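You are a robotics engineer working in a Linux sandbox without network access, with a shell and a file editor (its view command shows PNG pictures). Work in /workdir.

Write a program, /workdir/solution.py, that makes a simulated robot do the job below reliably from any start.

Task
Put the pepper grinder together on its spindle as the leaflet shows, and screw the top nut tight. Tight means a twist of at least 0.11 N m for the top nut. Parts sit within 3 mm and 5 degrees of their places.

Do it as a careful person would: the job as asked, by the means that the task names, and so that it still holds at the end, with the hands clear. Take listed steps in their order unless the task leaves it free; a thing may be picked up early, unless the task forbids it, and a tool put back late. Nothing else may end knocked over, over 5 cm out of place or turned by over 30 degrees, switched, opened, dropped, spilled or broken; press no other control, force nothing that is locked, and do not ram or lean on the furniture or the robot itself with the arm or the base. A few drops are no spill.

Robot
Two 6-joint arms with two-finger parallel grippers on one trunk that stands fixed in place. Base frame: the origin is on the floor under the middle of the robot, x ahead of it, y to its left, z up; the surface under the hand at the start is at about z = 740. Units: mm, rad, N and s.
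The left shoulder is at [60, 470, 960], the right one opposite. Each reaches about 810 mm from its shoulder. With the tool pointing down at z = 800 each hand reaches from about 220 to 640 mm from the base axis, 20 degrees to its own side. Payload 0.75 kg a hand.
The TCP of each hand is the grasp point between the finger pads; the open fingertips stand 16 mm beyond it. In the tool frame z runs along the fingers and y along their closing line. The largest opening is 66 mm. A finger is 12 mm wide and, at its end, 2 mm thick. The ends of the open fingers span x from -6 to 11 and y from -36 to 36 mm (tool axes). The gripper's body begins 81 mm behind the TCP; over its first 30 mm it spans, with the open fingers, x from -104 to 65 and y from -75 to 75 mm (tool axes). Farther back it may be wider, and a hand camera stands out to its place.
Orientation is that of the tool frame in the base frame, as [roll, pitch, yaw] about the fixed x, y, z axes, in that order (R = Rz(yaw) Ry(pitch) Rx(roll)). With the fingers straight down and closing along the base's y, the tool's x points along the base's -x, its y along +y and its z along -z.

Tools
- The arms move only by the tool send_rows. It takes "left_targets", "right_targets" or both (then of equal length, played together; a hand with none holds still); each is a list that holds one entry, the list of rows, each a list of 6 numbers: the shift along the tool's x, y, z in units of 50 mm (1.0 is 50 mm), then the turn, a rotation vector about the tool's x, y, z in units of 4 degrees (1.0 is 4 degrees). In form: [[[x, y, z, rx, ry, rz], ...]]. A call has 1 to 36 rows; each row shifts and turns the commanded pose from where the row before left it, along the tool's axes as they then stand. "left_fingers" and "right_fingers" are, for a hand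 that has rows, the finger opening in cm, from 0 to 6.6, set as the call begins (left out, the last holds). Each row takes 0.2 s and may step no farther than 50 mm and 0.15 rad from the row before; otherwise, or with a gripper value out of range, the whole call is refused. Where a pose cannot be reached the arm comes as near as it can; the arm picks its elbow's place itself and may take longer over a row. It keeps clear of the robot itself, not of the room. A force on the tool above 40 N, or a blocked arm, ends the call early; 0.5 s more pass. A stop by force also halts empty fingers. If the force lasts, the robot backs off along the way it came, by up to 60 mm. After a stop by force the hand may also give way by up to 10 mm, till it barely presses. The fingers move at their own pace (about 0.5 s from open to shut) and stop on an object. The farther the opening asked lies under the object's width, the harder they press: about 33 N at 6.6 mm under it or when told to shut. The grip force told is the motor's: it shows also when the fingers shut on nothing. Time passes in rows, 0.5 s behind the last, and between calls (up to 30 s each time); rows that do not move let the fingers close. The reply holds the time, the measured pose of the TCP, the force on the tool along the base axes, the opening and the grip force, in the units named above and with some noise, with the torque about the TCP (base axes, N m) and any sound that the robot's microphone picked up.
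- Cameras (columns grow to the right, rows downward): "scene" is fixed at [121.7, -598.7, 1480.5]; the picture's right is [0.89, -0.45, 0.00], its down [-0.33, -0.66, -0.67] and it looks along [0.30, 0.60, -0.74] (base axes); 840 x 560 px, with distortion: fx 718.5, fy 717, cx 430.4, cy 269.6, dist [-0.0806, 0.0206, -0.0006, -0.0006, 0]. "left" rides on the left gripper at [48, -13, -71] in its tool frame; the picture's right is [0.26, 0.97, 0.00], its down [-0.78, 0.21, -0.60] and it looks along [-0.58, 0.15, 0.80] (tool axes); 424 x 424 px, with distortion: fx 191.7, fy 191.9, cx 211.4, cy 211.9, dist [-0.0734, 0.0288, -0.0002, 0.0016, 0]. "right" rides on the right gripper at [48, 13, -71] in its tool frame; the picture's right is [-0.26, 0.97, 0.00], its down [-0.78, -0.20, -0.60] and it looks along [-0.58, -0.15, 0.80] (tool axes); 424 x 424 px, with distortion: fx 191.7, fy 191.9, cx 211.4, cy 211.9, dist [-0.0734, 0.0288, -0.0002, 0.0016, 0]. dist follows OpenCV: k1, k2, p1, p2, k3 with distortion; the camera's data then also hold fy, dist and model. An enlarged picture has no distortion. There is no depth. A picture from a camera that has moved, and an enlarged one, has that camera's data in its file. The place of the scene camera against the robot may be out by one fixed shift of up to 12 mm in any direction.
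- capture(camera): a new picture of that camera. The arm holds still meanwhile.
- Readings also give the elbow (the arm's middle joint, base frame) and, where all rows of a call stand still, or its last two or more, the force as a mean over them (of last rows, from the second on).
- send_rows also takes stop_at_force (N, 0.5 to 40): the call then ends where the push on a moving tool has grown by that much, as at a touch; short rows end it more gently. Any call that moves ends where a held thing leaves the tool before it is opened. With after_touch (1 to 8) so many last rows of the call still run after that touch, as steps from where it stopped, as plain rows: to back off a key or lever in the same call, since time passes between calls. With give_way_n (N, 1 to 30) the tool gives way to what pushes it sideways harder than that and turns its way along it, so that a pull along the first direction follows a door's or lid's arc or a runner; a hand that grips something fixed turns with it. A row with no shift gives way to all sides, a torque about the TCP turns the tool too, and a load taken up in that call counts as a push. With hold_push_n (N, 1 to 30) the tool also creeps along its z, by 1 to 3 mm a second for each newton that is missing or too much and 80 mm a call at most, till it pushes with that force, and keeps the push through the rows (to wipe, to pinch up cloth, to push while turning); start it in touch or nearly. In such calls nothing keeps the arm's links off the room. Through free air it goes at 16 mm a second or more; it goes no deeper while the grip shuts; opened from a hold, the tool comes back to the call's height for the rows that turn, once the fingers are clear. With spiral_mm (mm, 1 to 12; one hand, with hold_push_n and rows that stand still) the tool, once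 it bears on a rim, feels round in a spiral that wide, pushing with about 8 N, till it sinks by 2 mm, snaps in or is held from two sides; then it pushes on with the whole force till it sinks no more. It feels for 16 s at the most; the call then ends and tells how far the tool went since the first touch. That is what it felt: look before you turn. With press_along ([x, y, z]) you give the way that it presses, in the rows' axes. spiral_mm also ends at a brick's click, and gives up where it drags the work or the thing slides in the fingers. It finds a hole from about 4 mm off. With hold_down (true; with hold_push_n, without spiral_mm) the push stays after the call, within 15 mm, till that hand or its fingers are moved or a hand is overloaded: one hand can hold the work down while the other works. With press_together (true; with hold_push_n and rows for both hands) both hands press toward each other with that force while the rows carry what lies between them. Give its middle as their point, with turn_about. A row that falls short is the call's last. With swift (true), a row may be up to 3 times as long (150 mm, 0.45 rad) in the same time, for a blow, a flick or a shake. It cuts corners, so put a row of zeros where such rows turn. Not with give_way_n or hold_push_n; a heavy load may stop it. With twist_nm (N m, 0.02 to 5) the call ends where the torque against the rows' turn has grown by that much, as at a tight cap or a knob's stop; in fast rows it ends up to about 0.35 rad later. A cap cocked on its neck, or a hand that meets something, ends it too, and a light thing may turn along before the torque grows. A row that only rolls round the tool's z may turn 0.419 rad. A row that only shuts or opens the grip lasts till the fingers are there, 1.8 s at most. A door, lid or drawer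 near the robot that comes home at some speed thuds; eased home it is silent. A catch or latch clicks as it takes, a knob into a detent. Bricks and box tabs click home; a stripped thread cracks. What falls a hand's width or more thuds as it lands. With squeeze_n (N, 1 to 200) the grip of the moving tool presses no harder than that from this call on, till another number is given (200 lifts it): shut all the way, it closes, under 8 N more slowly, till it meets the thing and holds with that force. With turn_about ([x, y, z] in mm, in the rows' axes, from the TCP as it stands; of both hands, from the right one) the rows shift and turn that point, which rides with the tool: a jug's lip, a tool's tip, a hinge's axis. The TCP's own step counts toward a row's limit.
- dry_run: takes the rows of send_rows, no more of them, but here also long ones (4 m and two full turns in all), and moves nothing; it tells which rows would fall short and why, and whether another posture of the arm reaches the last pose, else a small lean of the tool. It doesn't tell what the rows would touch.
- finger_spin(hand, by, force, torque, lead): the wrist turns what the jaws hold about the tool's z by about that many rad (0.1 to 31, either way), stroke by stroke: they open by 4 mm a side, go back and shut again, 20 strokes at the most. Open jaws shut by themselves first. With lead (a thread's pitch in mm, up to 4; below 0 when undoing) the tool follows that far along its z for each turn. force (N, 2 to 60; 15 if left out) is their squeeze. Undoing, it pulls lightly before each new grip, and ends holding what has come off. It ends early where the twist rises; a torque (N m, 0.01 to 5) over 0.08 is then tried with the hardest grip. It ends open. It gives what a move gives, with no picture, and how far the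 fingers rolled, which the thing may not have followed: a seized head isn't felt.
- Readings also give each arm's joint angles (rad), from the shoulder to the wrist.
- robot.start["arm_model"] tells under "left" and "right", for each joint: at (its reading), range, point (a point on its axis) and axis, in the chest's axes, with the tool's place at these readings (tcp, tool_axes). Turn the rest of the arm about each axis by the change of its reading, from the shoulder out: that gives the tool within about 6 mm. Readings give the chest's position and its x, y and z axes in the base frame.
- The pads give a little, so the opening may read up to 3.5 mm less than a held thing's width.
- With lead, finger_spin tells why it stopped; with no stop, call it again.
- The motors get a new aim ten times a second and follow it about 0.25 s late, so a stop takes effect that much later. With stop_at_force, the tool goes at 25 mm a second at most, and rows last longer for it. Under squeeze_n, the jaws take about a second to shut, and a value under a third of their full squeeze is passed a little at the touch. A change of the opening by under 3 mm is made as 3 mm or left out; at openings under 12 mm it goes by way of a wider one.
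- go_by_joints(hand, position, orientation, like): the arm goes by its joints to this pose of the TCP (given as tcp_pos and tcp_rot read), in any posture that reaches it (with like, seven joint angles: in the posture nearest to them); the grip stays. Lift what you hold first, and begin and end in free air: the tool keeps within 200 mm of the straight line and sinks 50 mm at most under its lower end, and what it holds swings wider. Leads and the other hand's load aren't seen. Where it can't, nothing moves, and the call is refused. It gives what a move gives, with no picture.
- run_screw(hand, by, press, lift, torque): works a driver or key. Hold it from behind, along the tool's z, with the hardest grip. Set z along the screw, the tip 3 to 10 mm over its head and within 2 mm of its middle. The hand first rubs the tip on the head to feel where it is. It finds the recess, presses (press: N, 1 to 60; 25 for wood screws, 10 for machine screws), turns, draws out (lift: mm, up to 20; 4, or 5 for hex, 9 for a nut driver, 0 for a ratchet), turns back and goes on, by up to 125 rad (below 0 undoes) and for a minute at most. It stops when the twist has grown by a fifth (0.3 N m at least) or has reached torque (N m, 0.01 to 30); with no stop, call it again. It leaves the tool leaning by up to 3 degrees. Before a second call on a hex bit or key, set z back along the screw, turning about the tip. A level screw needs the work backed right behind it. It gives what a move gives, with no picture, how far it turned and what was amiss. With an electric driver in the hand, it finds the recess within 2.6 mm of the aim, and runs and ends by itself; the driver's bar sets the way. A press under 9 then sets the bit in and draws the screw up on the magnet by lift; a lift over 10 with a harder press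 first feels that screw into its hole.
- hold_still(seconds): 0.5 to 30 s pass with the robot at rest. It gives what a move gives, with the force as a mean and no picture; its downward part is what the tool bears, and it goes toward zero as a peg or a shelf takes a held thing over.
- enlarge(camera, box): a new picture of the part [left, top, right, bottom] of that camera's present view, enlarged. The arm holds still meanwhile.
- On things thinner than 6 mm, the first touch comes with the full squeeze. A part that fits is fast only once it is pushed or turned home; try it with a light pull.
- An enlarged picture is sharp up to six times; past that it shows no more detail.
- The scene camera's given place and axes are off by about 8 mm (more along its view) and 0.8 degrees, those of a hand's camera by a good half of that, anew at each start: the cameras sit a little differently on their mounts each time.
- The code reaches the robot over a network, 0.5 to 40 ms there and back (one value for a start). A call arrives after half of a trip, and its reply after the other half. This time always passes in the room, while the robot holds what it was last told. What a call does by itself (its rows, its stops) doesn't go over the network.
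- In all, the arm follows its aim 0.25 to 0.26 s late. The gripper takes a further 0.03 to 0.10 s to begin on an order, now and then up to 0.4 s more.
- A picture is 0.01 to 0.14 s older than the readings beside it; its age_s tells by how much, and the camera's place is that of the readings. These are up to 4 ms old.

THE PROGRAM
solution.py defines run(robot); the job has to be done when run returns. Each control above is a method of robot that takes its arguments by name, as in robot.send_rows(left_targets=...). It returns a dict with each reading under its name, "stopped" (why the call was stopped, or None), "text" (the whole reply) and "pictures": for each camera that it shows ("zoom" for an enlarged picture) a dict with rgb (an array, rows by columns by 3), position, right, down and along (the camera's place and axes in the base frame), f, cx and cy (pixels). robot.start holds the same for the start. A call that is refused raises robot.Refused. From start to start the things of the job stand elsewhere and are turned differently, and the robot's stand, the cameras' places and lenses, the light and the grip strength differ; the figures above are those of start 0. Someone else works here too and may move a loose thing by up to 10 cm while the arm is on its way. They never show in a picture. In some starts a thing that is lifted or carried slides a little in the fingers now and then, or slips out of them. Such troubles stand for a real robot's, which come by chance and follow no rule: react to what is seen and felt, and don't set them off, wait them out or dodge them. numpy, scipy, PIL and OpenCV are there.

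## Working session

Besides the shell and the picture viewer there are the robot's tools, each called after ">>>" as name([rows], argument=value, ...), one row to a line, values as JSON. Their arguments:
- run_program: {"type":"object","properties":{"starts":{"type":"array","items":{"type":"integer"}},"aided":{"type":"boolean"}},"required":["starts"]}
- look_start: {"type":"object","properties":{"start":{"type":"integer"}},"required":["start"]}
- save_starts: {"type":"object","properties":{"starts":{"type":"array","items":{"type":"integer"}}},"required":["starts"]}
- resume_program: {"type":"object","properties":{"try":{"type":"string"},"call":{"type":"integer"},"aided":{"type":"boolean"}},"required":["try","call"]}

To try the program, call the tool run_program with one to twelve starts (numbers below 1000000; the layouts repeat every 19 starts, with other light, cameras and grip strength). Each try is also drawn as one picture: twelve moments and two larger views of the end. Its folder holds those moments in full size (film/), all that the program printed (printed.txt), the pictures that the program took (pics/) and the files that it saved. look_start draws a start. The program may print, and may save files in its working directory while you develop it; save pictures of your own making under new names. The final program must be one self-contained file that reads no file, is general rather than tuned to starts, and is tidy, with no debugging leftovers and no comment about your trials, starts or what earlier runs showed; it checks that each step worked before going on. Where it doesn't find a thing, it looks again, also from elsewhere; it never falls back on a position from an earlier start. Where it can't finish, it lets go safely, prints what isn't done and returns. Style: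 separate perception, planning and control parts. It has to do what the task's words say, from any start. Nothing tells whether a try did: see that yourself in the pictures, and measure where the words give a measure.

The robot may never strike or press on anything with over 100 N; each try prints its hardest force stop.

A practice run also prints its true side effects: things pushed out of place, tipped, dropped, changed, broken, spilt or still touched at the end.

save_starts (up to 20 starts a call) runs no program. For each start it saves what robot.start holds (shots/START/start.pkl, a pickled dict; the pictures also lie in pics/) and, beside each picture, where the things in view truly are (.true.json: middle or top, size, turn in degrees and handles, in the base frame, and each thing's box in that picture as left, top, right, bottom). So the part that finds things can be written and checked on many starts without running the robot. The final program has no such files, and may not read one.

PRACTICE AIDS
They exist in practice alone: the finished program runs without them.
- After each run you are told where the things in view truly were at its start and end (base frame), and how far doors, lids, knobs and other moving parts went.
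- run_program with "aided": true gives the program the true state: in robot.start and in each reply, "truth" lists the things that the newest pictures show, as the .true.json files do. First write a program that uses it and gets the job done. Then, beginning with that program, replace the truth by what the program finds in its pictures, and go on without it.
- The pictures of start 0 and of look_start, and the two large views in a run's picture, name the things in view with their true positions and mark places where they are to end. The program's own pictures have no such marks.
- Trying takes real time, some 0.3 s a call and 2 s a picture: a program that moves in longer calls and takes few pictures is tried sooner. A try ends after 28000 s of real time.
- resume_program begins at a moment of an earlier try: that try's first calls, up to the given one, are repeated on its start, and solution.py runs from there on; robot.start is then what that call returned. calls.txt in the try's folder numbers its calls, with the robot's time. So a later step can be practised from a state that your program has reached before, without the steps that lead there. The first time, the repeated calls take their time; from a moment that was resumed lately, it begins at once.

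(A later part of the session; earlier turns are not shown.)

```bash
cd /workdir; cat src/e_plan.py
```

```text
# ======================================================================================
# Planning
# ======================================================================================

FULL_OPENING = 66.0
MAX_REACH = 598.0
TRUNK_FRONT, TRUNK_TOP, STAND_RADIUS = 176.0, 845.0, 110.0
ROLL_SPAN = 2.6
YAWS = np.radians(np.arange(-180, 180, 10))
TILTS = np.radians([0, 10, 20, 30, 35])
RIGHTING_TILTS = np.radians([-48, -42, -35, -20, 0, 20, 35, 42, 48])
LAID_LEAN = np.radians(85)
ROUTE_HEIGHTS = (0, 810, 870, 910, 950, 1000, 1060)

STEADY_TILT, STEADY_HEIGHT, STEADY_APPROACH = np.radians(75), 72.0, 65.0
STEADY_PAD = np.array([2.0, 0.0, 3.0])

Grasp = namedtuple("Grasp", "cost side tool")
# A spot for putting a part down. regrip_costs tell for each heading how hard it is to stand it up if it lies there.
Spot = namedtuple("Spot", "position cost regrip_costs")


def box_points(*spans, step=10.0):
    """Points on the faces of a box."""
    axes = [np.linspace(low, high, int(np.ceil(abs(high - low) / step)) + 1) for low, high in spans]
    points = np.stack(np.meshgrid(*axes), -1).reshape(-1, 3)
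    return points[(points[..., None] == np.array(spans)).any((1, 2))]


def body_points(side):
    """The hand without its fingers, in the tool frame: rail, camera, bracket and wrist."""
    camera = -13 * SIDES[side]
    return np.vstack([box_points((-36, 16), (-75, 75), (-108, -81)),
                      box_points((16, 66), (camera - 11, camera + 11), (-92, -68)),
                      box_points((-106, -25), (-32, 32), (-152, -106), step=14),
                      box_points((-35, 35), (-35, 35), (-230, -108), step=18)])


def finger_points(opening):
    slices = []
    for z in np.arange(18.5, -82, -10):
        grown = min((18.5 - z) / 70, 1)
        slices.append(box_points((-5 - 30 * grown, 9 + 15 * grown), (0, 3 + 27 * grown), (z, z)))
    finger = np.vstack(slices) + [0, opening / 2, 0]
    return np.vstack([finger, finger * [1, -1, 1]])


def open_width(name):
    """The finger opening with which a part is approached and let go."""
    return min(FULL_OPENING, grip_width(name) + 20)


def grip_width(name):
    solid = SOLIDS[name]
    return 2 * solid.r[np.abs(solid.z - PARTS[name].grip) < 30].max()


def pad_point(name):
    """Where a part is held, in the tool frame: mid-pad, but the nut on the wrist's axis."""
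    return np.array([0.0 if name == "nut" else 2.0, 0.0, PARTS[name].pad])


def grip_point(name, place):
    return transform(place, PARTS[name].grip * UP)


def grip_poses(name, place, rotations):
    """The tool's poses, so turned, that have the part between the pads and the fingertips no lower than it."""
    tools = pose(rotations, grip_point(name, place) - rotations @ pad_point(name))
    fingertips = (tools[..., 2, :3] @ FINGER_OUTLINE[1:3].T).min(-1) + tools[..., 2, 3]
    lowest = transform(place, SOLIDS[name].shell())[:, 2].min()
    return shifted(tools, np.maximum(lowest + 0.5 - fingertips, 0)[..., None] * UP)


def planned_hold(name, tilt):
    """A part's pose in the tool frame when the hand takes it with this tilt."""
    return inverse(grip_poses(name, np.eye(4), hand_turn(0, tilt)))


def holding_pose(hold, rotation, place):
    """The tool's pose, turned about like this, that holds the part at this place."""
    rotation = turn_onto(rotation @ hold[:3, 2], place[:3, 2]) @ rotation
    return pose(rotation, place[:3, 3] - rotation @ hold[:3, 3])


def upright_pose(hold, rotation, bottom):
    return holding_pose(hold, rotation, pose(position=bottom))


def all_yaws(tool, spot):
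    """A pose that is meant for the table's origin, brought to this spot and turned about it by each yaw."""
    return shifted(pose(turn(YAWS[:, None] * UP)) @ tool, spot - TABLE_Z * UP)


def resting_poses(name, hold, spot, lean=0.0):
    """The tool's poses, one for each yaw, that hold the part with this lean on the level of the spot."""
    tilt = np.arctan2(-hold[0, 2], -hold[2, 2])
    lean = np.copysign(lean, tilt)
    return all_yaws(holding_pose(hold, hand_turn(0, tilt - lean), resting(SOLIDS[name], lean)), spot)


def safe_lean(name):
    """A lean from which a part that is let go drops onto its bottom and stays there."""
    solid = SOLIDS[name]
    return 0.6 * np.arctan2(solid.r[1], solid.height / 2)


def end_for_end(name, place):
    return place @ pose(turn([0, np.pi, 0]), SOLIDS[name].height * UP)


def cheapest(grasps):
    return min(grasps, key=lambda grasp: grasp.cost)


def hover_height(name):
    """How far over its grip the hand looks at a part."""
    return 40.0 if name == "foot" else max(40.0, SOLIDS[name].height - PARTS[name].grip + 35)


def steady_poses(foot, rotations):
    """The tool's poses, so turned, that have the waist of the fitted barrel between the pads."""
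    return pose(rotations, transform(foot, STEADY_HEIGHT * UP) - rotations @ STEADY_PAD)


def backed_off(tools):
    return shifted(tools, -STEADY_APPROACH * tools[..., :3, 2])


def hardship(strain, room):
    """The cost of working with this strain and this much room; it rises steeply at the limits."""
    return strain ** 2 + 40 * np.maximum(strain - 0.85, 0) + 3 * np.maximum(1 - room / 28, 0) ** 2 + np.maximum(10 - room, 0)


class Planner:
    """Chooses arms, grips, spots and routes that can be reached and keep clear of things."""

    def __init__(self, world):
        self.world, self.models = world, world.calibration.models
        self.bodies = {side: body_points(side) for side in SIDES}
        self.shunned = {side: [] for side in SIDES}

    def shun(self, side, tool):
        """Prefer other poses from now on to those like this one, at which something went wrong."""
        self.shunned[side].append(tool)

    def strain(self, side, tools, easy_twist=1.0):
        """How hard these poses are for the arm: 0 is easy, above 1 is not to be tried."""
        model = self.models[side]
        kinematics, angles = model.kinematics, model.motor_angles(tools)
        reach = np.linalg.norm(kinematics.wrist(tools) - kinematics.shoulder, axis=-1)
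        spare = np.minimum(angles - kinematics.limits[:, 0], kinematics.limits[:, 1] - angles).min(-1)
        return np.max([(reach - MAX_REACH) / 50 + 1, (0.35 - spare) / 0.25, (0.6 - angles[..., 4]) / 0.35,
                       (np.abs(angles[..., 3]) - easy_twist) / 0.6, 0 * reach], 0)

    def posts(self, bodies):
        """Upright cylinders (x, y, radius, top) round these (solid, place)."""
        posts = []
        for solid, place in bodies:
            for piece in (BARE_FOOT, SPINDLE_END) if solid is SOLIDS["foot"] else (solid,):
                shell = transform(place, piece.shell(count=8))
                middle = (shell.min(0) + shell.max(0))[:2] / 2
                posts.append((*middle, np.linalg.norm(shell[:, :2] - middle, axis=1).max(), shell[:, 2].max()))
        return posts

    def room_to_trunk(self, side, tools, points):
        """How far the hand is, by the robot's own reckoning, from the trunk and the shoulders' stands."""
        model = self.models[side]
        commands = shifted(model.kinematics.tool(model.motor_angles(tools)), -model.reading_offset)
        x, y, z = np.moveaxis(points @ commands[:, :3, :3].transpose(0, 2, 1) + commands[:, None, :3, 3], -1, 0)
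        shoulder = np.abs(model.kinematics.shoulder)
        stands = np.hypot(x - shoulder[0], np.abs(y) - shoulder[1]) - STAND_RADIUS
        return np.minimum(np.maximum(x - TRUNK_FRONT, z - TRUNK_TOP), np.maximum(stands, z - shoulder[2])).min(1)

    def clearance(self, side, tools, opening, posts, load=np.zeros((0, 3))):
        """The least room that the hand, its load and the forearm have at each of these poses."""
        kinematics = self.models[side].kinematics
        own = np.vstack([self.bodies[side], load, finger_points(opening)])
        points = own @ tools[:, :3, :3].transpose(0, 2, 1) + tools[:, None, :3, 3]
        elbows, wrists = kinematics.links(kinematics.angles(tools))[0], kinematics.wrist(tools)
        forearm = wrists[:, None] + np.linspace(0, 1, 12)[:, None] * (elbows - wrists)[:, None]
        room = points[:, :len(self.bodies[side]) + len(load), 2].min(1) - TABLE_Z
        room = np.minimum(room, self.room_to_trunk(side, tools, own[::3]))
        for cloud, thickness in ((points, 0), (forearm, 40)):
            x, y, z = np.moveaxis(cloud, -1, 0).astype(np.float32)
            recess = np.maximum(np.minimum(0.3 * (z - TABLE_Z), 0.7 * (LEAFLET_TOP - z)), 0)
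            gaps = np.maximum(self.world.wall + recess - x, z - LEAFLET_TOP)
            for post_x, post_y, radius, top in posts:
                gaps = np.minimum(gaps, np.maximum(np.hypot(x - post_x, y - post_y) - radius, z - top))
            room = np.minimum(room, gaps.min(1) - thickness)
        return room

    def costs(self, side, tools, rises, opening, posts):
        """The cost of working at each pose and at these heights over it; infinite where that is not possible."""
        strain = np.max([self.strain(side, shifted(tools, rise * UP)) for rise in rises], 0)
        costs, able = np.full(len(tools), np.inf), strain <= 1
        strain = strain + 0.1 * np.abs(self.models[side].motor_angles(tools)[:, 5])
        if able.any():
            room = self.clearance(side, shifted(tools[able], min(rises) * UP), opening, posts)
            costs[able] = np.where(room > 7, strain[able] ** 2 + 3 * np.clip(1 - room / 28, 0, 1) ** 2, np.inf)
        for tool in self.shunned[side]:
            near = np.linalg.norm(tools[:, :3, 3] - tool[:3, 3], axis=1) < 90
            costs += 2 * (near & (np.linalg.norm(tools[:, :3, :3] - tool[:3, :3], axis=(1, 2)) < 0.55))
        return costs

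    def best(self, side, tools, rises, name, bodies):
        costs = self.costs(side, tools, rises, open_width(name), self.posts(bodies))
        return Grasp(costs.min(), side, tools[costs.argmin()])

    def on_table(self, side, name, hold, place, bodies):
        """The best pose of the hand that holds a part, so held, upright at this place."""
        return self.best(side, resting_poses(name, hold, place[:3, 3]), (0, hover_height(name)), name, bodies)

    def on_spindle(self, side, name, hold, foot, bodies):
        """The best pose of the hand that holds a part, so held, on the spindle's tip."""
        low = self.stop_height(side, name, hold) - SPINDLE_TOP
        tools = resting_poses(name, hold, foot[:3, 3] + SPINDLE_TOP * UP)
        return self.best(side, tools, (low, low / 2, 20), name, bodies)

    def stop_height(self, side, name, hold):
        """How high a part's bottom is over the table when the hand can follow it no farther down the spindle."""
        body = transform(inverse(hold), self.bodies[side])
        overhead = body[np.hypot(body[:, 0], body[:, 1]) < 13, 2].min(initial=np.inf)
        return max(PARTS[name].seat + 2.0, SPINDLE_TOP + 6 - overhead)

    def fitting(self, name, place, foot, bodies):
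        """The best grasp of a part at this place with which it can go onto the spindle."""
        grasps = []
        for side, tilt in itertools.product(SIDES, TILTS[:1] if name == "nut" else TILTS):
            hold = planned_hold(name, tilt)
            grasp = self.on_table(side, name, hold, place, bodies + [(SOLIDS["foot"], foot)])
            onward = self.on_spindle(side, name, hold, foot, bodies).cost if np.isfinite(grasp.cost) else 0
            grasps.append(grasp._replace(cost=grasp.cost + onward + abs(np.degrees(tilt) - PARTS[name].tilt) / 30))
        return cheapest(grasps)

    def carrying(self, name, spot):
        """The best grasp of a part with which it can be stood on this spot."""
        grasps, bodies = [], self.world.bodies(name)
        for side, tilt in itertools.product(SIDES, TILTS):
            hold = planned_hold(name, tilt)
            grasp = self.on_table(side, name, hold, self.world.places[name], bodies)
            onward = self.on_table(side, name, hold, spot, bodies).cost if np.isfinite(grasp.cost) else 0
            grasps.append(grasp._replace(cost=grasp.cost + onward))
        return cheapest(grasps)

    def steadying(self, side, foot):
        """The best grasp of the fitted barrel from the hand's own side."""
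        tools = steady_poses(foot, hand_turn(-SIDES[side] * np.radians(np.arange(70, 140, 5)), STEADY_TILT))
        costs = np.max([hardship(self.strain(side, each, 1.8), self.clearance(side, each, FULL_OPENING, []))
                        for each in (tools, backed_off(tools))], 0)
        return Grasp(costs.min(), side, tools[costs.argmin()])

    def turning(self, side, foot):
        """The grasp of the nut on the spindle at the start of a stroke."""
        waist = np.arctan2(*(foot[:3, 3] - self.models[side].kinematics.shoulder)[1::-1])
        rotations = hand_turn(waist + ROLL_SPAN * np.linspace(1, -1, 9), 0)
        tools = grip_poses("nut", shifted(foot, PARTS["nut"].seat * UP), rotations)
        strain = self.strain(side, shifted(tools, hover_height("nut") * UP))
        return Grasp(hardship(strain, self.clearance(side, tools, open_width("nut"), [])).max(), side, tools[0])

    def tightening(self, foot):
        """The best grasps of the nut by one hand and of the barrel by the other."""
        pairs = [(self.turning(side, foot), self.steadying(other, foot)) for side, other in itertools.permutations(SIDES)]
        return min(pairs, key=lambda pair: pair[0].cost + pair[1].cost)

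    def room_at(self, name, spots):
        """How far the part would be from the nearest other thing at each of these spots."""
        gaps = [np.linalg.norm(spots - post[:2], axis=1) - post[2] for post in self.posts(self.world.bodies(name))]
        return np.min(gaps + [self.world.wall - spots[:, 0]], 0) - SOLIDS[name].radius

    def free_spots(self, name, count):
        """Roomy spots among the parts, near the middle between the arms, the best first."""
        radius = SOLIDS[name].radius
        (near, right), (far, left) = self.world.area + [[radius], [-radius]]
        spots = np.stack(np.meshgrid(np.arange(near, far, 8), np.arange(right, left, 8)), -1).reshape(-1, 2)
        room = self.room_at(name, spots)
        merit = np.minimum(room, 50) - 0.3 * np.maximum(spots[:, 0] - 320, 0) - 0.2 * np.abs(spots[:, 1])
        merit[room < 12] = -np.inf
        chosen = []
        while len(chosen) < count and np.isfinite(merit.max(initial=-np.inf)):
            chosen.append(spots[merit.argmax()])
            merit[np.linalg.norm(spots - chosen[-1], axis=1) < 35] = -np.inf
        return [standing(spot) for spot in chosen]

    def job_cost(self, foot):
        """The cost of the rest of the job with the foot at this place; a part that needs a new grip counts high."""
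        total = 2 * sum(grasp.cost for grasp in self.tightening(foot))
        names = [name for name in PARTS if name in self.world.places and name != "foot"]
        for index, name in enumerate(names):
            bodies = self.world.bodies("foot", *self.world.stack, *names[:index + 1])
            cost = self.fitting(name, self.world.places[name], foot, bodies).cost
            if np.isinf(cost):
                hold = planned_hold(name, np.radians(PARTS[name].tilt))
                cost = 5 + min(100, *(self.on_spindle(side, name, hold, foot, bodies).cost for side in SIDES))
            total += cost
        return total

    def work_spot(self):
        """Where to move the foot and with which grasp; None if it stands well enough."""
        best, move = self.job_cost(self.world.places["foot"]) - 4, None
        for spot in self.free_spots("foot", 8):
            grasp = self.carrying("foot", spot)
            if grasp.cost < best:
                cost = grasp.cost + self.job_cost(spot)
                if cost < best:
                    best, move = cost, (spot, grasp)
        return move

    def next_grasp(self, name, place):
        """The best grasp of a part at this place with which it can be fitted now."""
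        world = self.world
        return self.fitting(name, place, world.places["foot"], world.bodies(name, "foot", *world.stack))

    def relay(self, name):
        """A spot from which the part can be fitted, and the grasp that takes it there."""
        options = [(spot, self.carrying(name, spot)) for spot in self.free_spots(name, 14)]
        costs = [grasp.cost + self.next_grasp(name, spot).cost for spot, grasp in options]
        if not np.isfinite(costs).any():
            raise Failure(f"no hand can bring the {PARTS[name].title} to the spindle")
        return options[np.argmin(costs)]

    def resting_spots(self, name, home):
        """Spots for a part, with costs that are low near its home and where it is good to go on from."""
        places = self.free_spots(name, 14) + [standing(home)] * bool(self.room_at(name, home[None]) > 5)
        can_plan, posts = name != "foot" and "foot" in self.world.places, self.posts(self.world.bodies(name))
        slants = grip_poses(name, resting(SOLIDS[name], np.pi / 2), hand_turn([0, np.pi], np.radians([-35, 35])))
        spots = []
        for place in places:
            cost = off_axis(place, standing(home)) / 100 + (can_plan and min(self.next_grasp(name, place).cost, 5))
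            regrips = [self.costs(side, all_yaws(tool, place[:3, 3]), (0, 40), open_width(name), posts)
                       for side in SIDES for tool in slants]
            spots.append(Spot(place[:3, 3], cost, np.min(regrips, 0).clip(max=10)))
        return spots

    def putting_down(self, side, name, hold, spots):
        """The best pose in which to let go of a part, so held, on one of the spots.

        It is stood up if the hand can lean that far; else it is laid down so that the next grip can stand it up.
        """
        posts, grasps = self.posts(self.world.bodies(name)), [Grasp(np.inf, side, None)]
        for (lean, extra), spot in itertools.product(((0.0, 0), (safe_lean(name), 2), (LAID_LEAN, 15)), spots):
            overhang = np.sin(lean) * SOLIDS[name].height / 2
            if cheapest(grasps).cost > spot.cost + extra and self.room_at(name, spot.position[None, :2]) > overhang:
                tools = resting_poses(name, hold, spot.position, lean)
                costs = self.costs(side, tools, (0, hover_height(name)), open_width(name), posts)
                costs += spot.cost + extra + 4 * max(tools[0, 2, 2] + 0.65, 0)
                if lean == LAID_LEAN:
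                    headings = [heading_of(tool @ hold) for tool in tools]
                    costs += np.interp(headings, YAWS, spot.regrip_costs, period=2 * np.pi)
                grasps.append(Grasp(costs.min(), side, tools[costs.argmin()]))
        return cheapest(grasps)

    def righting(self, name):
        """The best grasp of a fallen part for putting it down again, and its place as that grasp takes it."""
        found, bodies = self.world.places[name], self.world.bodies(name)
        spots, options = self.resting_spots(name, found[:2, 3]), []
        places = [found, end_for_end(name, found)] if name in REVERSIBLE else [found]
        yaw_sets = heading_of(found) + np.array([[0], [np.pi]]) if lying(found) else [YAWS]
        for side, place, yaws, tilt in itertools.product(SIDES, places, yaw_sets, RIGHTING_TILTS):
            tools = grip_poses(name, place, hand_turn(yaws, tilt))
            grasp = self.best(side, tools, (0, hover_height(name)), name, bodies)
            if np.isfinite(grasp.cost):
                onward = self.putting_down(side, name, inverse(grasp.tool) @ place, spots)
                options.append((grasp.cost + onward.cost, grasp, place))
        cost, grasp, place = min(options, key=lambda option: option[0], default=(np.inf, None, None))
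        if np.isinf(cost):
            raise Failure(f"the {PARTS[name].title} has fallen where no hand can take it")
        return grasp, place

    def lookouts(self, side, spot):
        """Poses, high over everything, from which the hand's camera sees this spot and what is round it."""
        yaws = np.radians(np.arange(-180, 180, 20))
        tools = pose(hand_turn(yaws, np.radians(15)), np.c_[spot - 60 * np.c_[np.cos(yaws), np.sin(yaws)], 0 * yaws + 960])
        costs, chosen = self.costs(side, tools, (0,), FULL_OPENING, []), []
        while np.isfinite(costs.min()) and len(chosen) < 3:
            chosen.append(tools[costs.argmin()])
            costs[np.cos(yaws - yaws[costs.argmin()]) > 0.6] = np.inf
        return chosen

    def tip_looks(self, side, name, hold, tool):
        """Two poses near this one, in which the held part is on the tip, from which the camera sees the tip past it."""
        model, solid = self.models[side], SOLIDS[name]
        tip = transform(tool, hold[:3, 3])
        end = tip + np.array([(x, y, z) for x in (-5, 5) for y in (-5, 5) for z in (4, -15)])
        sideways, fingers = tool[:3, 1], finger_shadow(model.mount, grip_width(name), 0.04)
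        shifts = np.array([up * UP + across * sideways + out * np.cross(sideways, UP) for up in (22, 30, 40, 55)
                           for across in (-40, -25, -12, 0, 12, 25, 40) for out in (-40, -20, 0, 15, 30, 45)])
        tools = shifted(tool, shifts)
        able = self.clearance(side, tools, grip_width(name), self.posts(self.world.bodies())) > 10
        for index in np.flatnonzero(able):
            camera, part = tools[index] @ model.mount, inverse(tools[index] @ hold)
            seen = transform(inverse(camera), end)
            able[index] = not (fingers(seen).any() or (np.abs(seen[:, :2]) > 1.05 * seen[:, 2:]).any()
                               or solid.hides(transform(part, end), transform(part, camera[:3, 3])).any())
        if not able.any():
            raise Setback("the spindle's tip cannot be seen past it")
        tools = tools[able]
        costs = np.linalg.norm(shifts[able], axis=1) / 500 + 2 * np.maximum(self.strain(side, tools) - 1, 0)
        sights = unit((tools @ model.mount)[:, :3, 3] - tip)
        merit = np.minimum(angle_between(sights[:, None], sights), 0.45) - 1.2 * costs - costs[:, None]
        return tools[list(np.unravel_index(merit.argmax(), merit.shape))]

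    def heading(self, side, tool):
        """The hand's yaw, counted the way round that the wrist can turn."""
        waist = self.models[side].kinematics.angles(tool)[0]
        return waist + (np.arctan2(-tool[0, 1], tool[1, 1]) - waist + np.pi) % (2 * np.pi) - np.pi

    def leg(self, side, start, end, step):
        """Poses about step apart from start to end, drawn in where they lie beyond the arm's reach."""
        kinematics = self.models[side].kinematics
        swing = self.heading(side, end) - self.heading(side, start)
        turning = abs(swing) + angle_between(start[:3, 2], turn(-swing * UP) @ end[:3, 2])
        count = int(np.ceil(max(np.linalg.norm(end[:3, 3] - start[:3, 3]) / step, turning / 0.12, 1e-3)))
        shares = np.arange(1, count + 1) / count
        tools = between(start, pose(turn(-swing * UP) @ end[:3, :3], end[:3, 3]), shares)
        tools[:, :3, :3] = turn(shares[:, None] * swing * UP) @ tools[:, :3, :3]
        out = kinematics.wrist(tools) - kinematics.shoulder
        level = np.linalg.norm(out[:, :2], axis=1)
        excess = np.maximum(level - np.sqrt(MAX_REACH ** 2 - out[:, 2] ** 2), 0)
        return shifted(tools, -excess[:, None] * unit(out * [1, 1, 0]))

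    def swing(self, side, start, end):
        """Poses on the way on which all joints turn evenly from start to end."""
        kinematics = self.models[side].kinematics
        first, last = kinematics.angles(start), kinematics.angles(end)
        return kinematics.tool(np.linspace(first, last, int(np.abs(last - first).max() / 0.08) + 2)[1:])

    def raised(self, tool, height, retreat):
        """The pose at no less than this height and, if it is near the leaflets, drawn back from them by retreat."""
        return shifted(tool, [-retreat * (tool[0, 3] > self.world.wall - 120), 0, max(height - tool[2, 3], 0)])

    def way_up(self, side, start, height, opening, load):
        """The way straight up to this height, or else a slanting one if that keeps clearer of the leaflets."""
        posts = self.posts(self.world.bodies())
        ways = [self.leg(side, start, self.raised(start, height, retreat), 20) for retreat in (0, 50)]
        here, *rooms = (self.clearance(side, tools, opening, posts, load).min() for tools in (start[None], *ways))
        return ways[int(rooms[0] < min(here - 5, rooms[1], 5))]

    def route(self, side, start, goal, opening, step, load):
        """The lowest way from start to goal that keeps clear, or else the clearest one."""
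        posts, options = self.posts(self.world.bodies()), []
        ends = self.clearance(side, np.array([start, goal]), opening, posts, load).min()
        for (back, retreat), height in itertools.product(((0, 0), (70, 0), (20, 50)), ROUTE_HEIGHTS):
            rise, fall = (self.raised(end, height, retreat) for end in (start, goal))
            across = self.leg(side, rise, fall, 10)
            stations = [start, rise, shifted(across[len(across) // 2], [-back, 0, 0]), fall, goal]
            tools = np.vstack([self.leg(side, a, b, step) for a, b in zip(stations, stations[1:])
                               if not np.allclose(a, b)] or [goal[None]])
            room = min(self.clearance(side, tools, opening, posts, load).min(), 25, ends)
            options.append((room - 10 * max(self.strain(side, tools).max() - 1.4, 0), tools))
            if options[-1][0] >= min(25, ends) - 1:
                break
        room, tools = max(options, key=lambda option: option[0])
        if room < min(3, ends - 5):
            self.shun(side, goal)
            raise Setback(f"the {side} hand has no clear way")
        return tools
```

```bash
cd /workdir; cat src/d_world.py
```

```text
# ======================================================================================
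# Perception: where the arms, the cameras and the parts truly are
# ======================================================================================

class ArmModel:
    """An arm's geometry with its errors: six joint offsets, and the camera's shift and turn on its mount."""

    SPREAD = np.r_[np.radians([1.5, 1.5, 1.5, 4, 3, 4]), 5, 5, 5, np.radians([0.4, 0.4, 0.4])]

    def __init__(self, start, side):
        self.kinematics = Kinematics(start["arm_model"][side], np.array(start["chest position"]))
        reading, camera = reported_pose(start, side), Picture(start["pictures"][side]).reported
        self.given_mount = pose((inverse(reading) @ camera)[:3, :3], [48.05, -12.7 * SIDES[side], -70.9])
        self.reading_offset = (camera @ inverse(self.given_mount) - reading)[:3, 3]
        self.errors = np.zeros(12)
        self.seen_tcp = None

    @property
    def mount(self):
        return pose(turn(self.errors[9:]) @ self.given_mount[:3, :3], self.given_mount[:3, 3] + self.errors[6:9])

    def tcp_miss(self):
        return np.zeros(3) if self.seen_tcp is None else transform(self.mount, self.seen_tcp)

    def tool(self, motor_angles):
        return self.kinematics.tool(motor_angles + self.errors[:6])

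    def motor_angles(self, tool):
        return self.kinematics.angles(tool) - self.errors[:6]


class View:
    """What a hand's camera sees from where the hand stands now. Places are in the base frame."""

    def __init__(self, robot, side, model, opening):
        self.robot, self.side, self.model, self.opening = robot, side, model, opening
        self.wide = Picture(robot.capture(camera=side)["pictures"][side])
        self.angles = model.kinematics.angles(self.wide.reported @ inverse(model.given_mount))
        self.classes = colour_classes(self.wide)
        self.zooms = []

    @property
    def tool(self):
        return self.model.tool(self.angles)

    @property
    def camera(self):
        return self.tool @ self.model.mount

    def fingers(self, margin=0.02):
        return finger_shadow(self.model.mount, self.opening, margin)

    def zoom(self, points):
        """An enlarged picture of these points of the camera's frame."""
        pixels = np.clip(self.wide.project(points), 0, self.wide.size - 1)
        half = np.clip(np.ptp(pixels, axis=0).max() / 2 + 8, 35, self.wide.size.min() / 2 - 1)
        for size, picture in self.zooms:
            if size < 1.3 * half and picture.shows(picture.project(points), 12).all():
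                return picture
        middle = np.clip((pixels.min(0) + pixels.max(0)) / 2, half, self.wide.size - 1 - half)
        box = [int(edge) for edge in (*(middle - half), *(middle + half))]
        self.zooms.append((half, Picture(self.robot.enlarge(camera=self.side, box=box)["pictures"]["zoom"])))
        return self.zooms[-1][1]

    def locate(self, solid, place, reach, others=(), depth=2.0, tilt=0.004):
        """Fit a solid that lies within reach of this place. others are the (solid, place) that may hide it."""
        hidden = self.hidden_by(others)
        place = inverse(self.camera) @ place
        if reach > 3:
            place = self.level(slide(self.wide, solid, place, hidden, reach).place, place, solid)
        seen = outline(self.wide, solid, place, hidden).points
        if len(seen) < 8:
            return Fit(self.camera @ place, 0.0)
        fit = fit_closely(self.zoom(seen), solid, place, hidden, depth, tilt)
        return Fit(self.camera @ fit.place, fit.score)

    def level(self, place, before, solid):
        """Move a place that is seen from above along the line of sight to the height that it had before."""
        middle, old = (transform(each, solid.height / 2 * UP) for each in (place, before))
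        up = self.camera[2, :3]
        if unit(middle) @ up > -0.35:
            return place
        return shifted(place, middle * np.clip((old - middle) @ up / (middle @ up), -0.1, 0.1))

    def leeway(self, place, tilt):
        """How far a part at this place may be turned about the camera's axes: by tilt, but far more if it lies."""
        up = self.camera[2, :3]
        return 0.03 * np.eye(3) + 0.2 * np.outer(up, up) if lying(place) else tilt

    def hidden_by(self, others):
        """A test for the points of the camera's frame that the fingers or these (solid, place) hide."""
        fingers = self.fingers()
        frames = [(solid, inverse(place) @ self.camera) for solid, place in others]
        return lambda points: np.any([fingers(points)] + [solid.hides(transform(frame, points), frame[:3, 3])
                                                          for solid, frame in frames], 0)

    def locate_among(self, solid, guesses, others=(), plausible=lambda place: True):
        """Fit a solid that is most likely at the first of these places, but may be at any."""
        fit = self.locate(solid, guesses[0], 2, others, tilt=0.02)
        if fit.score > SURE:
            return fit
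        hidden, to_camera = self.hidden_by(others), inverse(self.camera)
        starts = [slide(self.wide, solid, to_camera @ guess, hidden, 3) for guess in guesses[1:]]
        rough = [refine(self.wide, solid, start.place, hidden, 2.0, 0.05) for start in starts]
        places = [self.camera @ each.place for each in sorted(rough, key=lambda each: -each.score)]
        close = [self.locate(solid, place, 2, others, tilt=0.05) for place in list(filter(plausible, places))[:3]]
        return max([fit] + [each for each in close if each.score > fit.score + 0.05], key=lambda each: each.score)

    def locate_held(self, name, hold):
        """Fit a part between the pads, where it may have slid down and swung. The place is in the tool frame."""
        pad, down, to_tool = pad_point(name), -self.tool[2, :3] * [1, 0, 1], inverse(self.tool)
        holds = [pose(turn([0, swing, 0]), pad + drop * down) @ shifted(hold, -pad)
                 for swing in np.arange(-0.5, 0.55, 0.1) for drop in np.arange(0, 22, 3.5)]
        fit = self.locate_among(shape(name), self.tool @ np.array([hold, *holds]),
                                plausible=lambda place: abs(grip_point(name, to_tool @ place)[1]) < 2.5)
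        return Fit(to_tool @ fit.place, fit.score)

    def locate_threaded(self, name, seat, others):
        """Fit a part that is on the spindle: on its seat, or hanging anywhere over it."""
        rises = np.arange(0, SPINDLE_TOP - PARTS[name].seat, 4.0)
        fit = self.locate(SOLIDS[name], seat, 4, others)
        guesses = [fit.place] + [shifted(seat, rise * UP) for rise in rises]
        return self.locate_among(SOLIDS[name], guesses, others, lambda place: off_axis(place, seat) < 6)

    def search(self, wanted, doubt, where, known=()):
        """The parts that are seen on the table, as Finds, but for the known (solid, place).

        wanted lists (name, poses in which it may rest). doubt is the share by which the camera's aim and
        distances may be out. where is a test for the spots that count.
        """
        hidden, finds = self.fingers(0.02 + doubt / 2), []
        for name, poses in wanted:
            solid = shape(name)
            for colour, place in self.rough_fits(name, poses, doubt, where, known):
                zoom, depth = self.zoom(transform(place, solid.shell())), doubt * np.linalg.norm(place[:3, 3])
                fit = fit_closely(zoom, solid, place, hidden, depth / 2, self.leeway(self.camera @ place, doubt / 2), 3)
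                evidence = (fit.score - CHANCE_SCORE) * outline(zoom, solid, fit.place, hidden).weights.sum()
                finds.append(Find(name, fit.place, fit.score * np.sqrt(colour), evidence))
        self.zooms, self.wide.fields = [], {}
        finds = thin_out(finds, lambda a, b: a.name == b.name and overlap(a, b), lambda find: find.evidence)
        return thin_out([find for find in finds if find.score > MIN_FIND], overlap)

    def rough_fits(self, name, poses, doubt, where, known):
        """The likeliest places of a part in the whole picture, each with how well the colours agree."""
        solid, camera, hidden = shape(name), self.camera, self.fingers(0.02 + doubt / 2)
        patches = [patch for rest in poses[::len(poses) // 8 + 1] for patch in colour_matches(
            self.wide, self.classes, camera, solid, PARTS[name].colours, rest, hidden, where, 4 + len(known))
            if all(np.hypot(*(patch.middle - transform(place, other.middle))[:2]) > other.radius for other, place in known)]
        patches = thin_out(patches, lambda a, b: np.linalg.norm(a.middle - b.middle) < solid.radius + 5)
        reach, scales = 3 + 0.3 * solid.radius + 0.2 * solid.height * lying(poses[0]), 1 + doubt * np.linspace(-2, 2, 5)
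        fits = []
        for patch in patches[:4 if lying(poses[0]) else 5]:
            places = [inverse(camera) @ shifted(rest, patch.middle - transform(rest, solid.middle)) for rest in poses]
            starts = [slide(self.wide, solid, place, hidden, reach, scales[2:3] if lying(poses[0]) else scales)
                      for place in places]
            for start in thin_out(starts, lambda a, b: a.place[:3, 2] @ b.place[:3, 2] > 0.9)[:3]:
                depth = doubt * np.linalg.norm(start.place[:3, 3])
                fit = refine(self.wide, solid, start.place, hidden, depth, self.leeway(poses[0], doubt))
                if patch.score * fit.score > 0.36:
                    fits.append((patch.score, fit.place))
        return fits


def thin_out(entries, clash, merit=lambda entry: entry.score):
    """The entries, the best first, without those that clash with a better one."""
    kept = []
    for entry in sorted(entries, key=merit, reverse=True):
        if not any(clash(entry, other) for other in kept):
            kept.append(entry)
    return kept


def overlap(*finds):
    """Whether two finds lie in line with each other from the camera."""
    middles = [transform(find.place, shape(find.name).middle) for find in finds]
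    sizes = [shape(find.name).radius / np.linalg.norm(find.place[:3, 3]) for find in finds]
    return angle_between(*middles) < 0.8 * max(sizes)


# A part seen in a picture. place is in the camera's frame; evidence grows with the length of edge that it explains.
Find = namedtuple("Find", "name place score evidence")
CHANCE_SCORE = 0.35
MIN_FIND = 0.35

Sighting = namedtuple("Sighting", "side angles mark height point")


class Calibration:
    """Finds both arms' errors from sightings of marks: parts that stand still on the table."""

    def __init__(self, start):
        self.models = {side: ArmModel(start, side) for side in SIDES}
        self.marks, self.sightings = [], []

    def add_mark(self, position):
        self.marks.append(np.array(position[:2]))
        return len(self.marks) - 1

    def add(self, view, mark, place, height):
        """Note that the point at this height on the axis of place (in the camera's frame) stands over the mark."""
        self.sightings.append(Sighting(view.side, view.angles, mark, height, transform(place, height * UP)))

    def misses(self, marks):
        """By how many standard deviations each sighting is out, in the camera's frame."""
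        sides, angles, index, heights, seen = (np.array(column) for column in zip(*self.sightings))
        points = np.c_[marks[index], TABLE_Z + heights, np.ones(len(index))]
        expected = np.zeros_like(seen)
        for side, model in self.models.items():
            own = sides == side
            expected[own] = (inverse(model.tool(angles[own]) @ model.mount) @ points[own, :, None])[:, :3, 0]
        ranges = np.linalg.norm(expected, axis=1, keepdims=True)
        across = (unit(expected) - unit(seen)) * ranges / (0.2 + 0.001 * ranges)
        along = (ranges - np.linalg.norm(seen, axis=1, keepdims=True)) / (1.0 + 0.02 * ranges)
        return np.c_[across, along]

    def solve(self, tolerances=(1.5,)):
        """Fit errors and marks; sightings that are out by much more than the tolerance count for little."""
        def unpack(values):
            for model, errors in zip(self.models.values(), values[:24].reshape(2, 12)):
                model.errors = errors * ArmModel.SPREAD
            return values[24:].reshape(-1, 2)

        def residuals(values, weights):
            sightings = self.misses(unpack(values)) * weights
            fingers = [model.tcp_miss() / 0.2 for model in self.models.values()]
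            return np.r_[sightings.ravel(), np.ravel(fingers), values[:24], (values[24:] - before) / 100]

        before = np.ravel(self.marks)
        values = np.r_[np.ravel([model.errors / ArmModel.SPREAD for model in self.models.values()]), before]
        for tolerance in np.repeat(tolerances, 2):
            out = np.linalg.norm(self.misses(unpack(values)), axis=1, keepdims=True)
            weights = 1.5 / tolerance / np.sqrt(1 + (out / tolerance) ** 2)
            values = least_squares(residuals, values, args=(weights,), max_nfev=4, method="trf", x_scale="jac").x
        self.marks = list(unpack(values))


class World:
    """What is known of the table: the parts' places, what is on the spindle and where the leaflets begin."""

    def __init__(self, start):
        self.calibration = Calibration(start)
        self.places, self.marks, self.stack = {}, {}, []
        self.last_seen = {}
        self.area, self.wall = None, None
        self.ring_shift = np.zeros(3)

    def bodies(self, *leave_out):
        """(solid, place) of all that stands on the table."""
        loose = [(SOLIDS[name], place) for name, place in self.places.items() if name not in leave_out]
        fitted = [(SOLIDS[name], self.seat(name)) for name in self.stack if name not in leave_out and "foot" in self.places]
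        return loose + fitted

    def seat(self, name):
        return shifted(self.places["foot"], PARTS[name].seat * UP)

    def landmark(self):
        """The part by which the grinder is best seen from above."""
        return [name for name in ["foot"] + self.stack if is_broad(name)][-1]

    def survey(self, looks):
        """Calibrate both arms and place the parts, from (view, what was found in it) of many looks."""
        finds = [(view, find.name, find) for view, found in looks for find in found]
        self.choose(finds, 45.0)
        self.calibration.solve((60, 20, 6, 1.5))
        for side, model in self.calibration.models.items():
            own = [view for view, _ in looks if view.side == side]
            model.seen_tcp = find_tcp([view.wide for view in own], model.mount, own[0].opening)
        self.calibration.solve()
        self.choose(finds, 5.0)
        self.calibration.solve()
        self.places = {name: standing(self.calibration.marks[mark]) for name, mark in self.marks.items()}
        corners = np.vstack([transform(place, solid.shell()) for solid, place in self.bodies()])[:, :2]
        self.area = np.array([corners.min(0), corners.max(0)])
        self.wall = self.find_wall([view for view, _ in looks])

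    def choose(self, finds, radius):
        """Give each name the spot on which most finds of it agree within radius."""
        calibration = self.calibration
        calibration.marks, calibration.sightings, self.marks = [], [], {}
        names, scores = np.array([name for _, name, _ in finds]), np.array([fit.score for _, _, fit in finds])
        spots = np.array([on_table(view.camera, transform(fit.place, mark_height(name) * UP), mark_height(name))
                          for view, name, fit in finds])
        near = np.linalg.norm(spots[:, None] - spots, axis=-1) < radius
        agree = near & (names[:, None] == names)
        taken = np.zeros(len(finds), bool)
        for best in np.argsort(-(agree @ scores)):
            name = str(names[best])
            if name not in self.marks and not taken[best] and (agree[best].sum() > 1 or scores[best] > SURE):
                self.marks[name] = calibration.add_mark(spots[agree[best]].mean(0))
                taken |= np.linalg.norm(spots - spots[best], axis=1) < 12
                for view, _, fit in (finds[i] for i in np.flatnonzero(agree[best])):
                    calibration.add(view, self.marks[name], fit.place, mark_height(name))

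    def find_wall(self, views):
        """The x at which the bare wood ends behind the parts."""
        (_, right), (far, left) = self.area
        xs = far + np.arange(0, 250, 3.0)
        points = np.stack(np.broadcast_arrays(xs[:, None], np.arange(right, left, 10.0), TABLE_Z), -1)
        wood, seen = np.zeros((2,) + points.shape[:2])
        for view in views:
            local = transform(inverse(view.camera), points.reshape(-1, 3))
            pixels = view.wide.project(local)
            shown = view.wide.shows(pixels) & (unit(local)[:, 2] > 0.6) & ~view.fingers(0.05)(local)
            seen += shown.reshape(seen.shape)
            wood += (shown & (view.wide.at(view.classes, pixels) <= SHADE)).reshape(seen.shape)
        ended = (wood < 0.4 * seen).mean(1) > 0.3
        return xs[ended.argmax()] - 3 if ended.any() else xs[-1]

    def forget(self, name):
        """Note that a part is no longer at its place."""
        self.last_seen[name] = self.places.pop(name)[:2, 3]

    def next_part(self):
        """The part that goes onto the spindle next; None when all are on."""
        return next((name for name in list(PARTS)[1:] if name not in self.stack), None)

    def missing(self):
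        return [name for name in PARTS if name not in self.places and name not in self.stack]

    def take_in(self, name, place):
        """Note where a part is seen on the spindle. It counts as fitted on its seat, the nut on its way there."""
        if name == "nut" or place[2, 3] - self.seat(name)[2, 3] < SEAT_TOLERANCE:
            self.stack.append(name)
        else:
            self.places[name] = place

    def candidates(self, view, name):
        """Where the view shows a part that is missing, and none of the other missing ones fits better."""
        mark = self.landmark() if name == "foot" else name
        lift = PARTS[mark].seat if name == "foot" else 0
        wanted = [(each, rests(each, lean)) for each in self.missing() if each != name for lean in PARTS[each].leans]
        wanted += [(mark, [shifted(rest, lift * UP) for rest in rests(name, lean)]) for lean in PARTS[name].leans]
        finds = view.search(wanted, 0.015, self.within_reach, self.bodies())
        return [Fit(put_to_rest(mark, view.camera, find.place, lift), find.score) for find in finds if find.name == mark]

    def within_reach(self, points):
        """Which points lie where a part may have been put or have rolled to."""
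        return (points[:, 0] > self.area[0, 0] - 80) & (points[:, 0] < self.wall + 30) & (np.abs(points[:, 1]) < 700)

    def gone(self, view):
        """The parts at whose places the view shows bare wood."""
        names = []
        for name, place in self.places.items():
            solid = shape(name)
            middle = UP * solid.height / 2
            points = transform(inverse(view.camera) @ place, middle + 0.7 * (solid.shell(count=8) - middle))
            pixels = view.wide.project(points)
            shown = view.wide.shows(pixels) & (unit(points)[:, 2] > 0.6) & ~view.fingers(0.05)(points)
            if shown.all() and (view.wide.at(view.classes, pixels) == WOOD).mean() > 0.8:
                names.append(name)
        return names


SURE = 0.6
SEAT_TOLERANCE = 3.8


def mark_height(name):
    return shape(name).height


def off_axis(place, foot):
    return np.linalg.norm(place[:2, 3] - foot[:2, 3])


def on_table(camera, point, height):
    """x and y at which the ray to a point of the camera's frame is at this height over the table."""
    ray = camera[:3, :3] @ point
    return (camera[:3, 3] + ray * (TABLE_Z + height - camera[2, 3]) / ray[2])[:2]


def same_place(name, a, b):
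    along = a[:3, 2] @ b[:3, 2]
    apart = np.linalg.norm(transform(a, shape(name).middle) - transform(b, shape(name).middle))
    return apart < 6 and (abs(along) if name in REVERSIBLE else along) > 0.95


def put_to_rest(name, camera, place, lift):
    """The resting place nearest to this one of the camera's frame, for a part that is seen lift over the table."""
    solid, seen = shape(name), camera @ place
    lean = min(np.radians(PARTS[name].leans), key=lambda lean: abs(np.cos(lean) - seen[2, 2]))
    height = transform(resting(solid, lean), solid.middle)[2] - TABLE_Z + lift
    return resting(solid, lean, heading_of(seen), on_table(camera, transform(place, solid.middle), height))


def crossing(sights):
    """The point that best fits these (eye, point): sharply across each line of sight, loosely along it."""
    weights = [np.eye(3) - 0.99 * np.outer(unit(point - eye), unit(point - eye)) for eye, point in sights]
    return np.linalg.solve(sum(weights), sum(weight @ point for weight, (_, point) in zip(weights, sights)))
```

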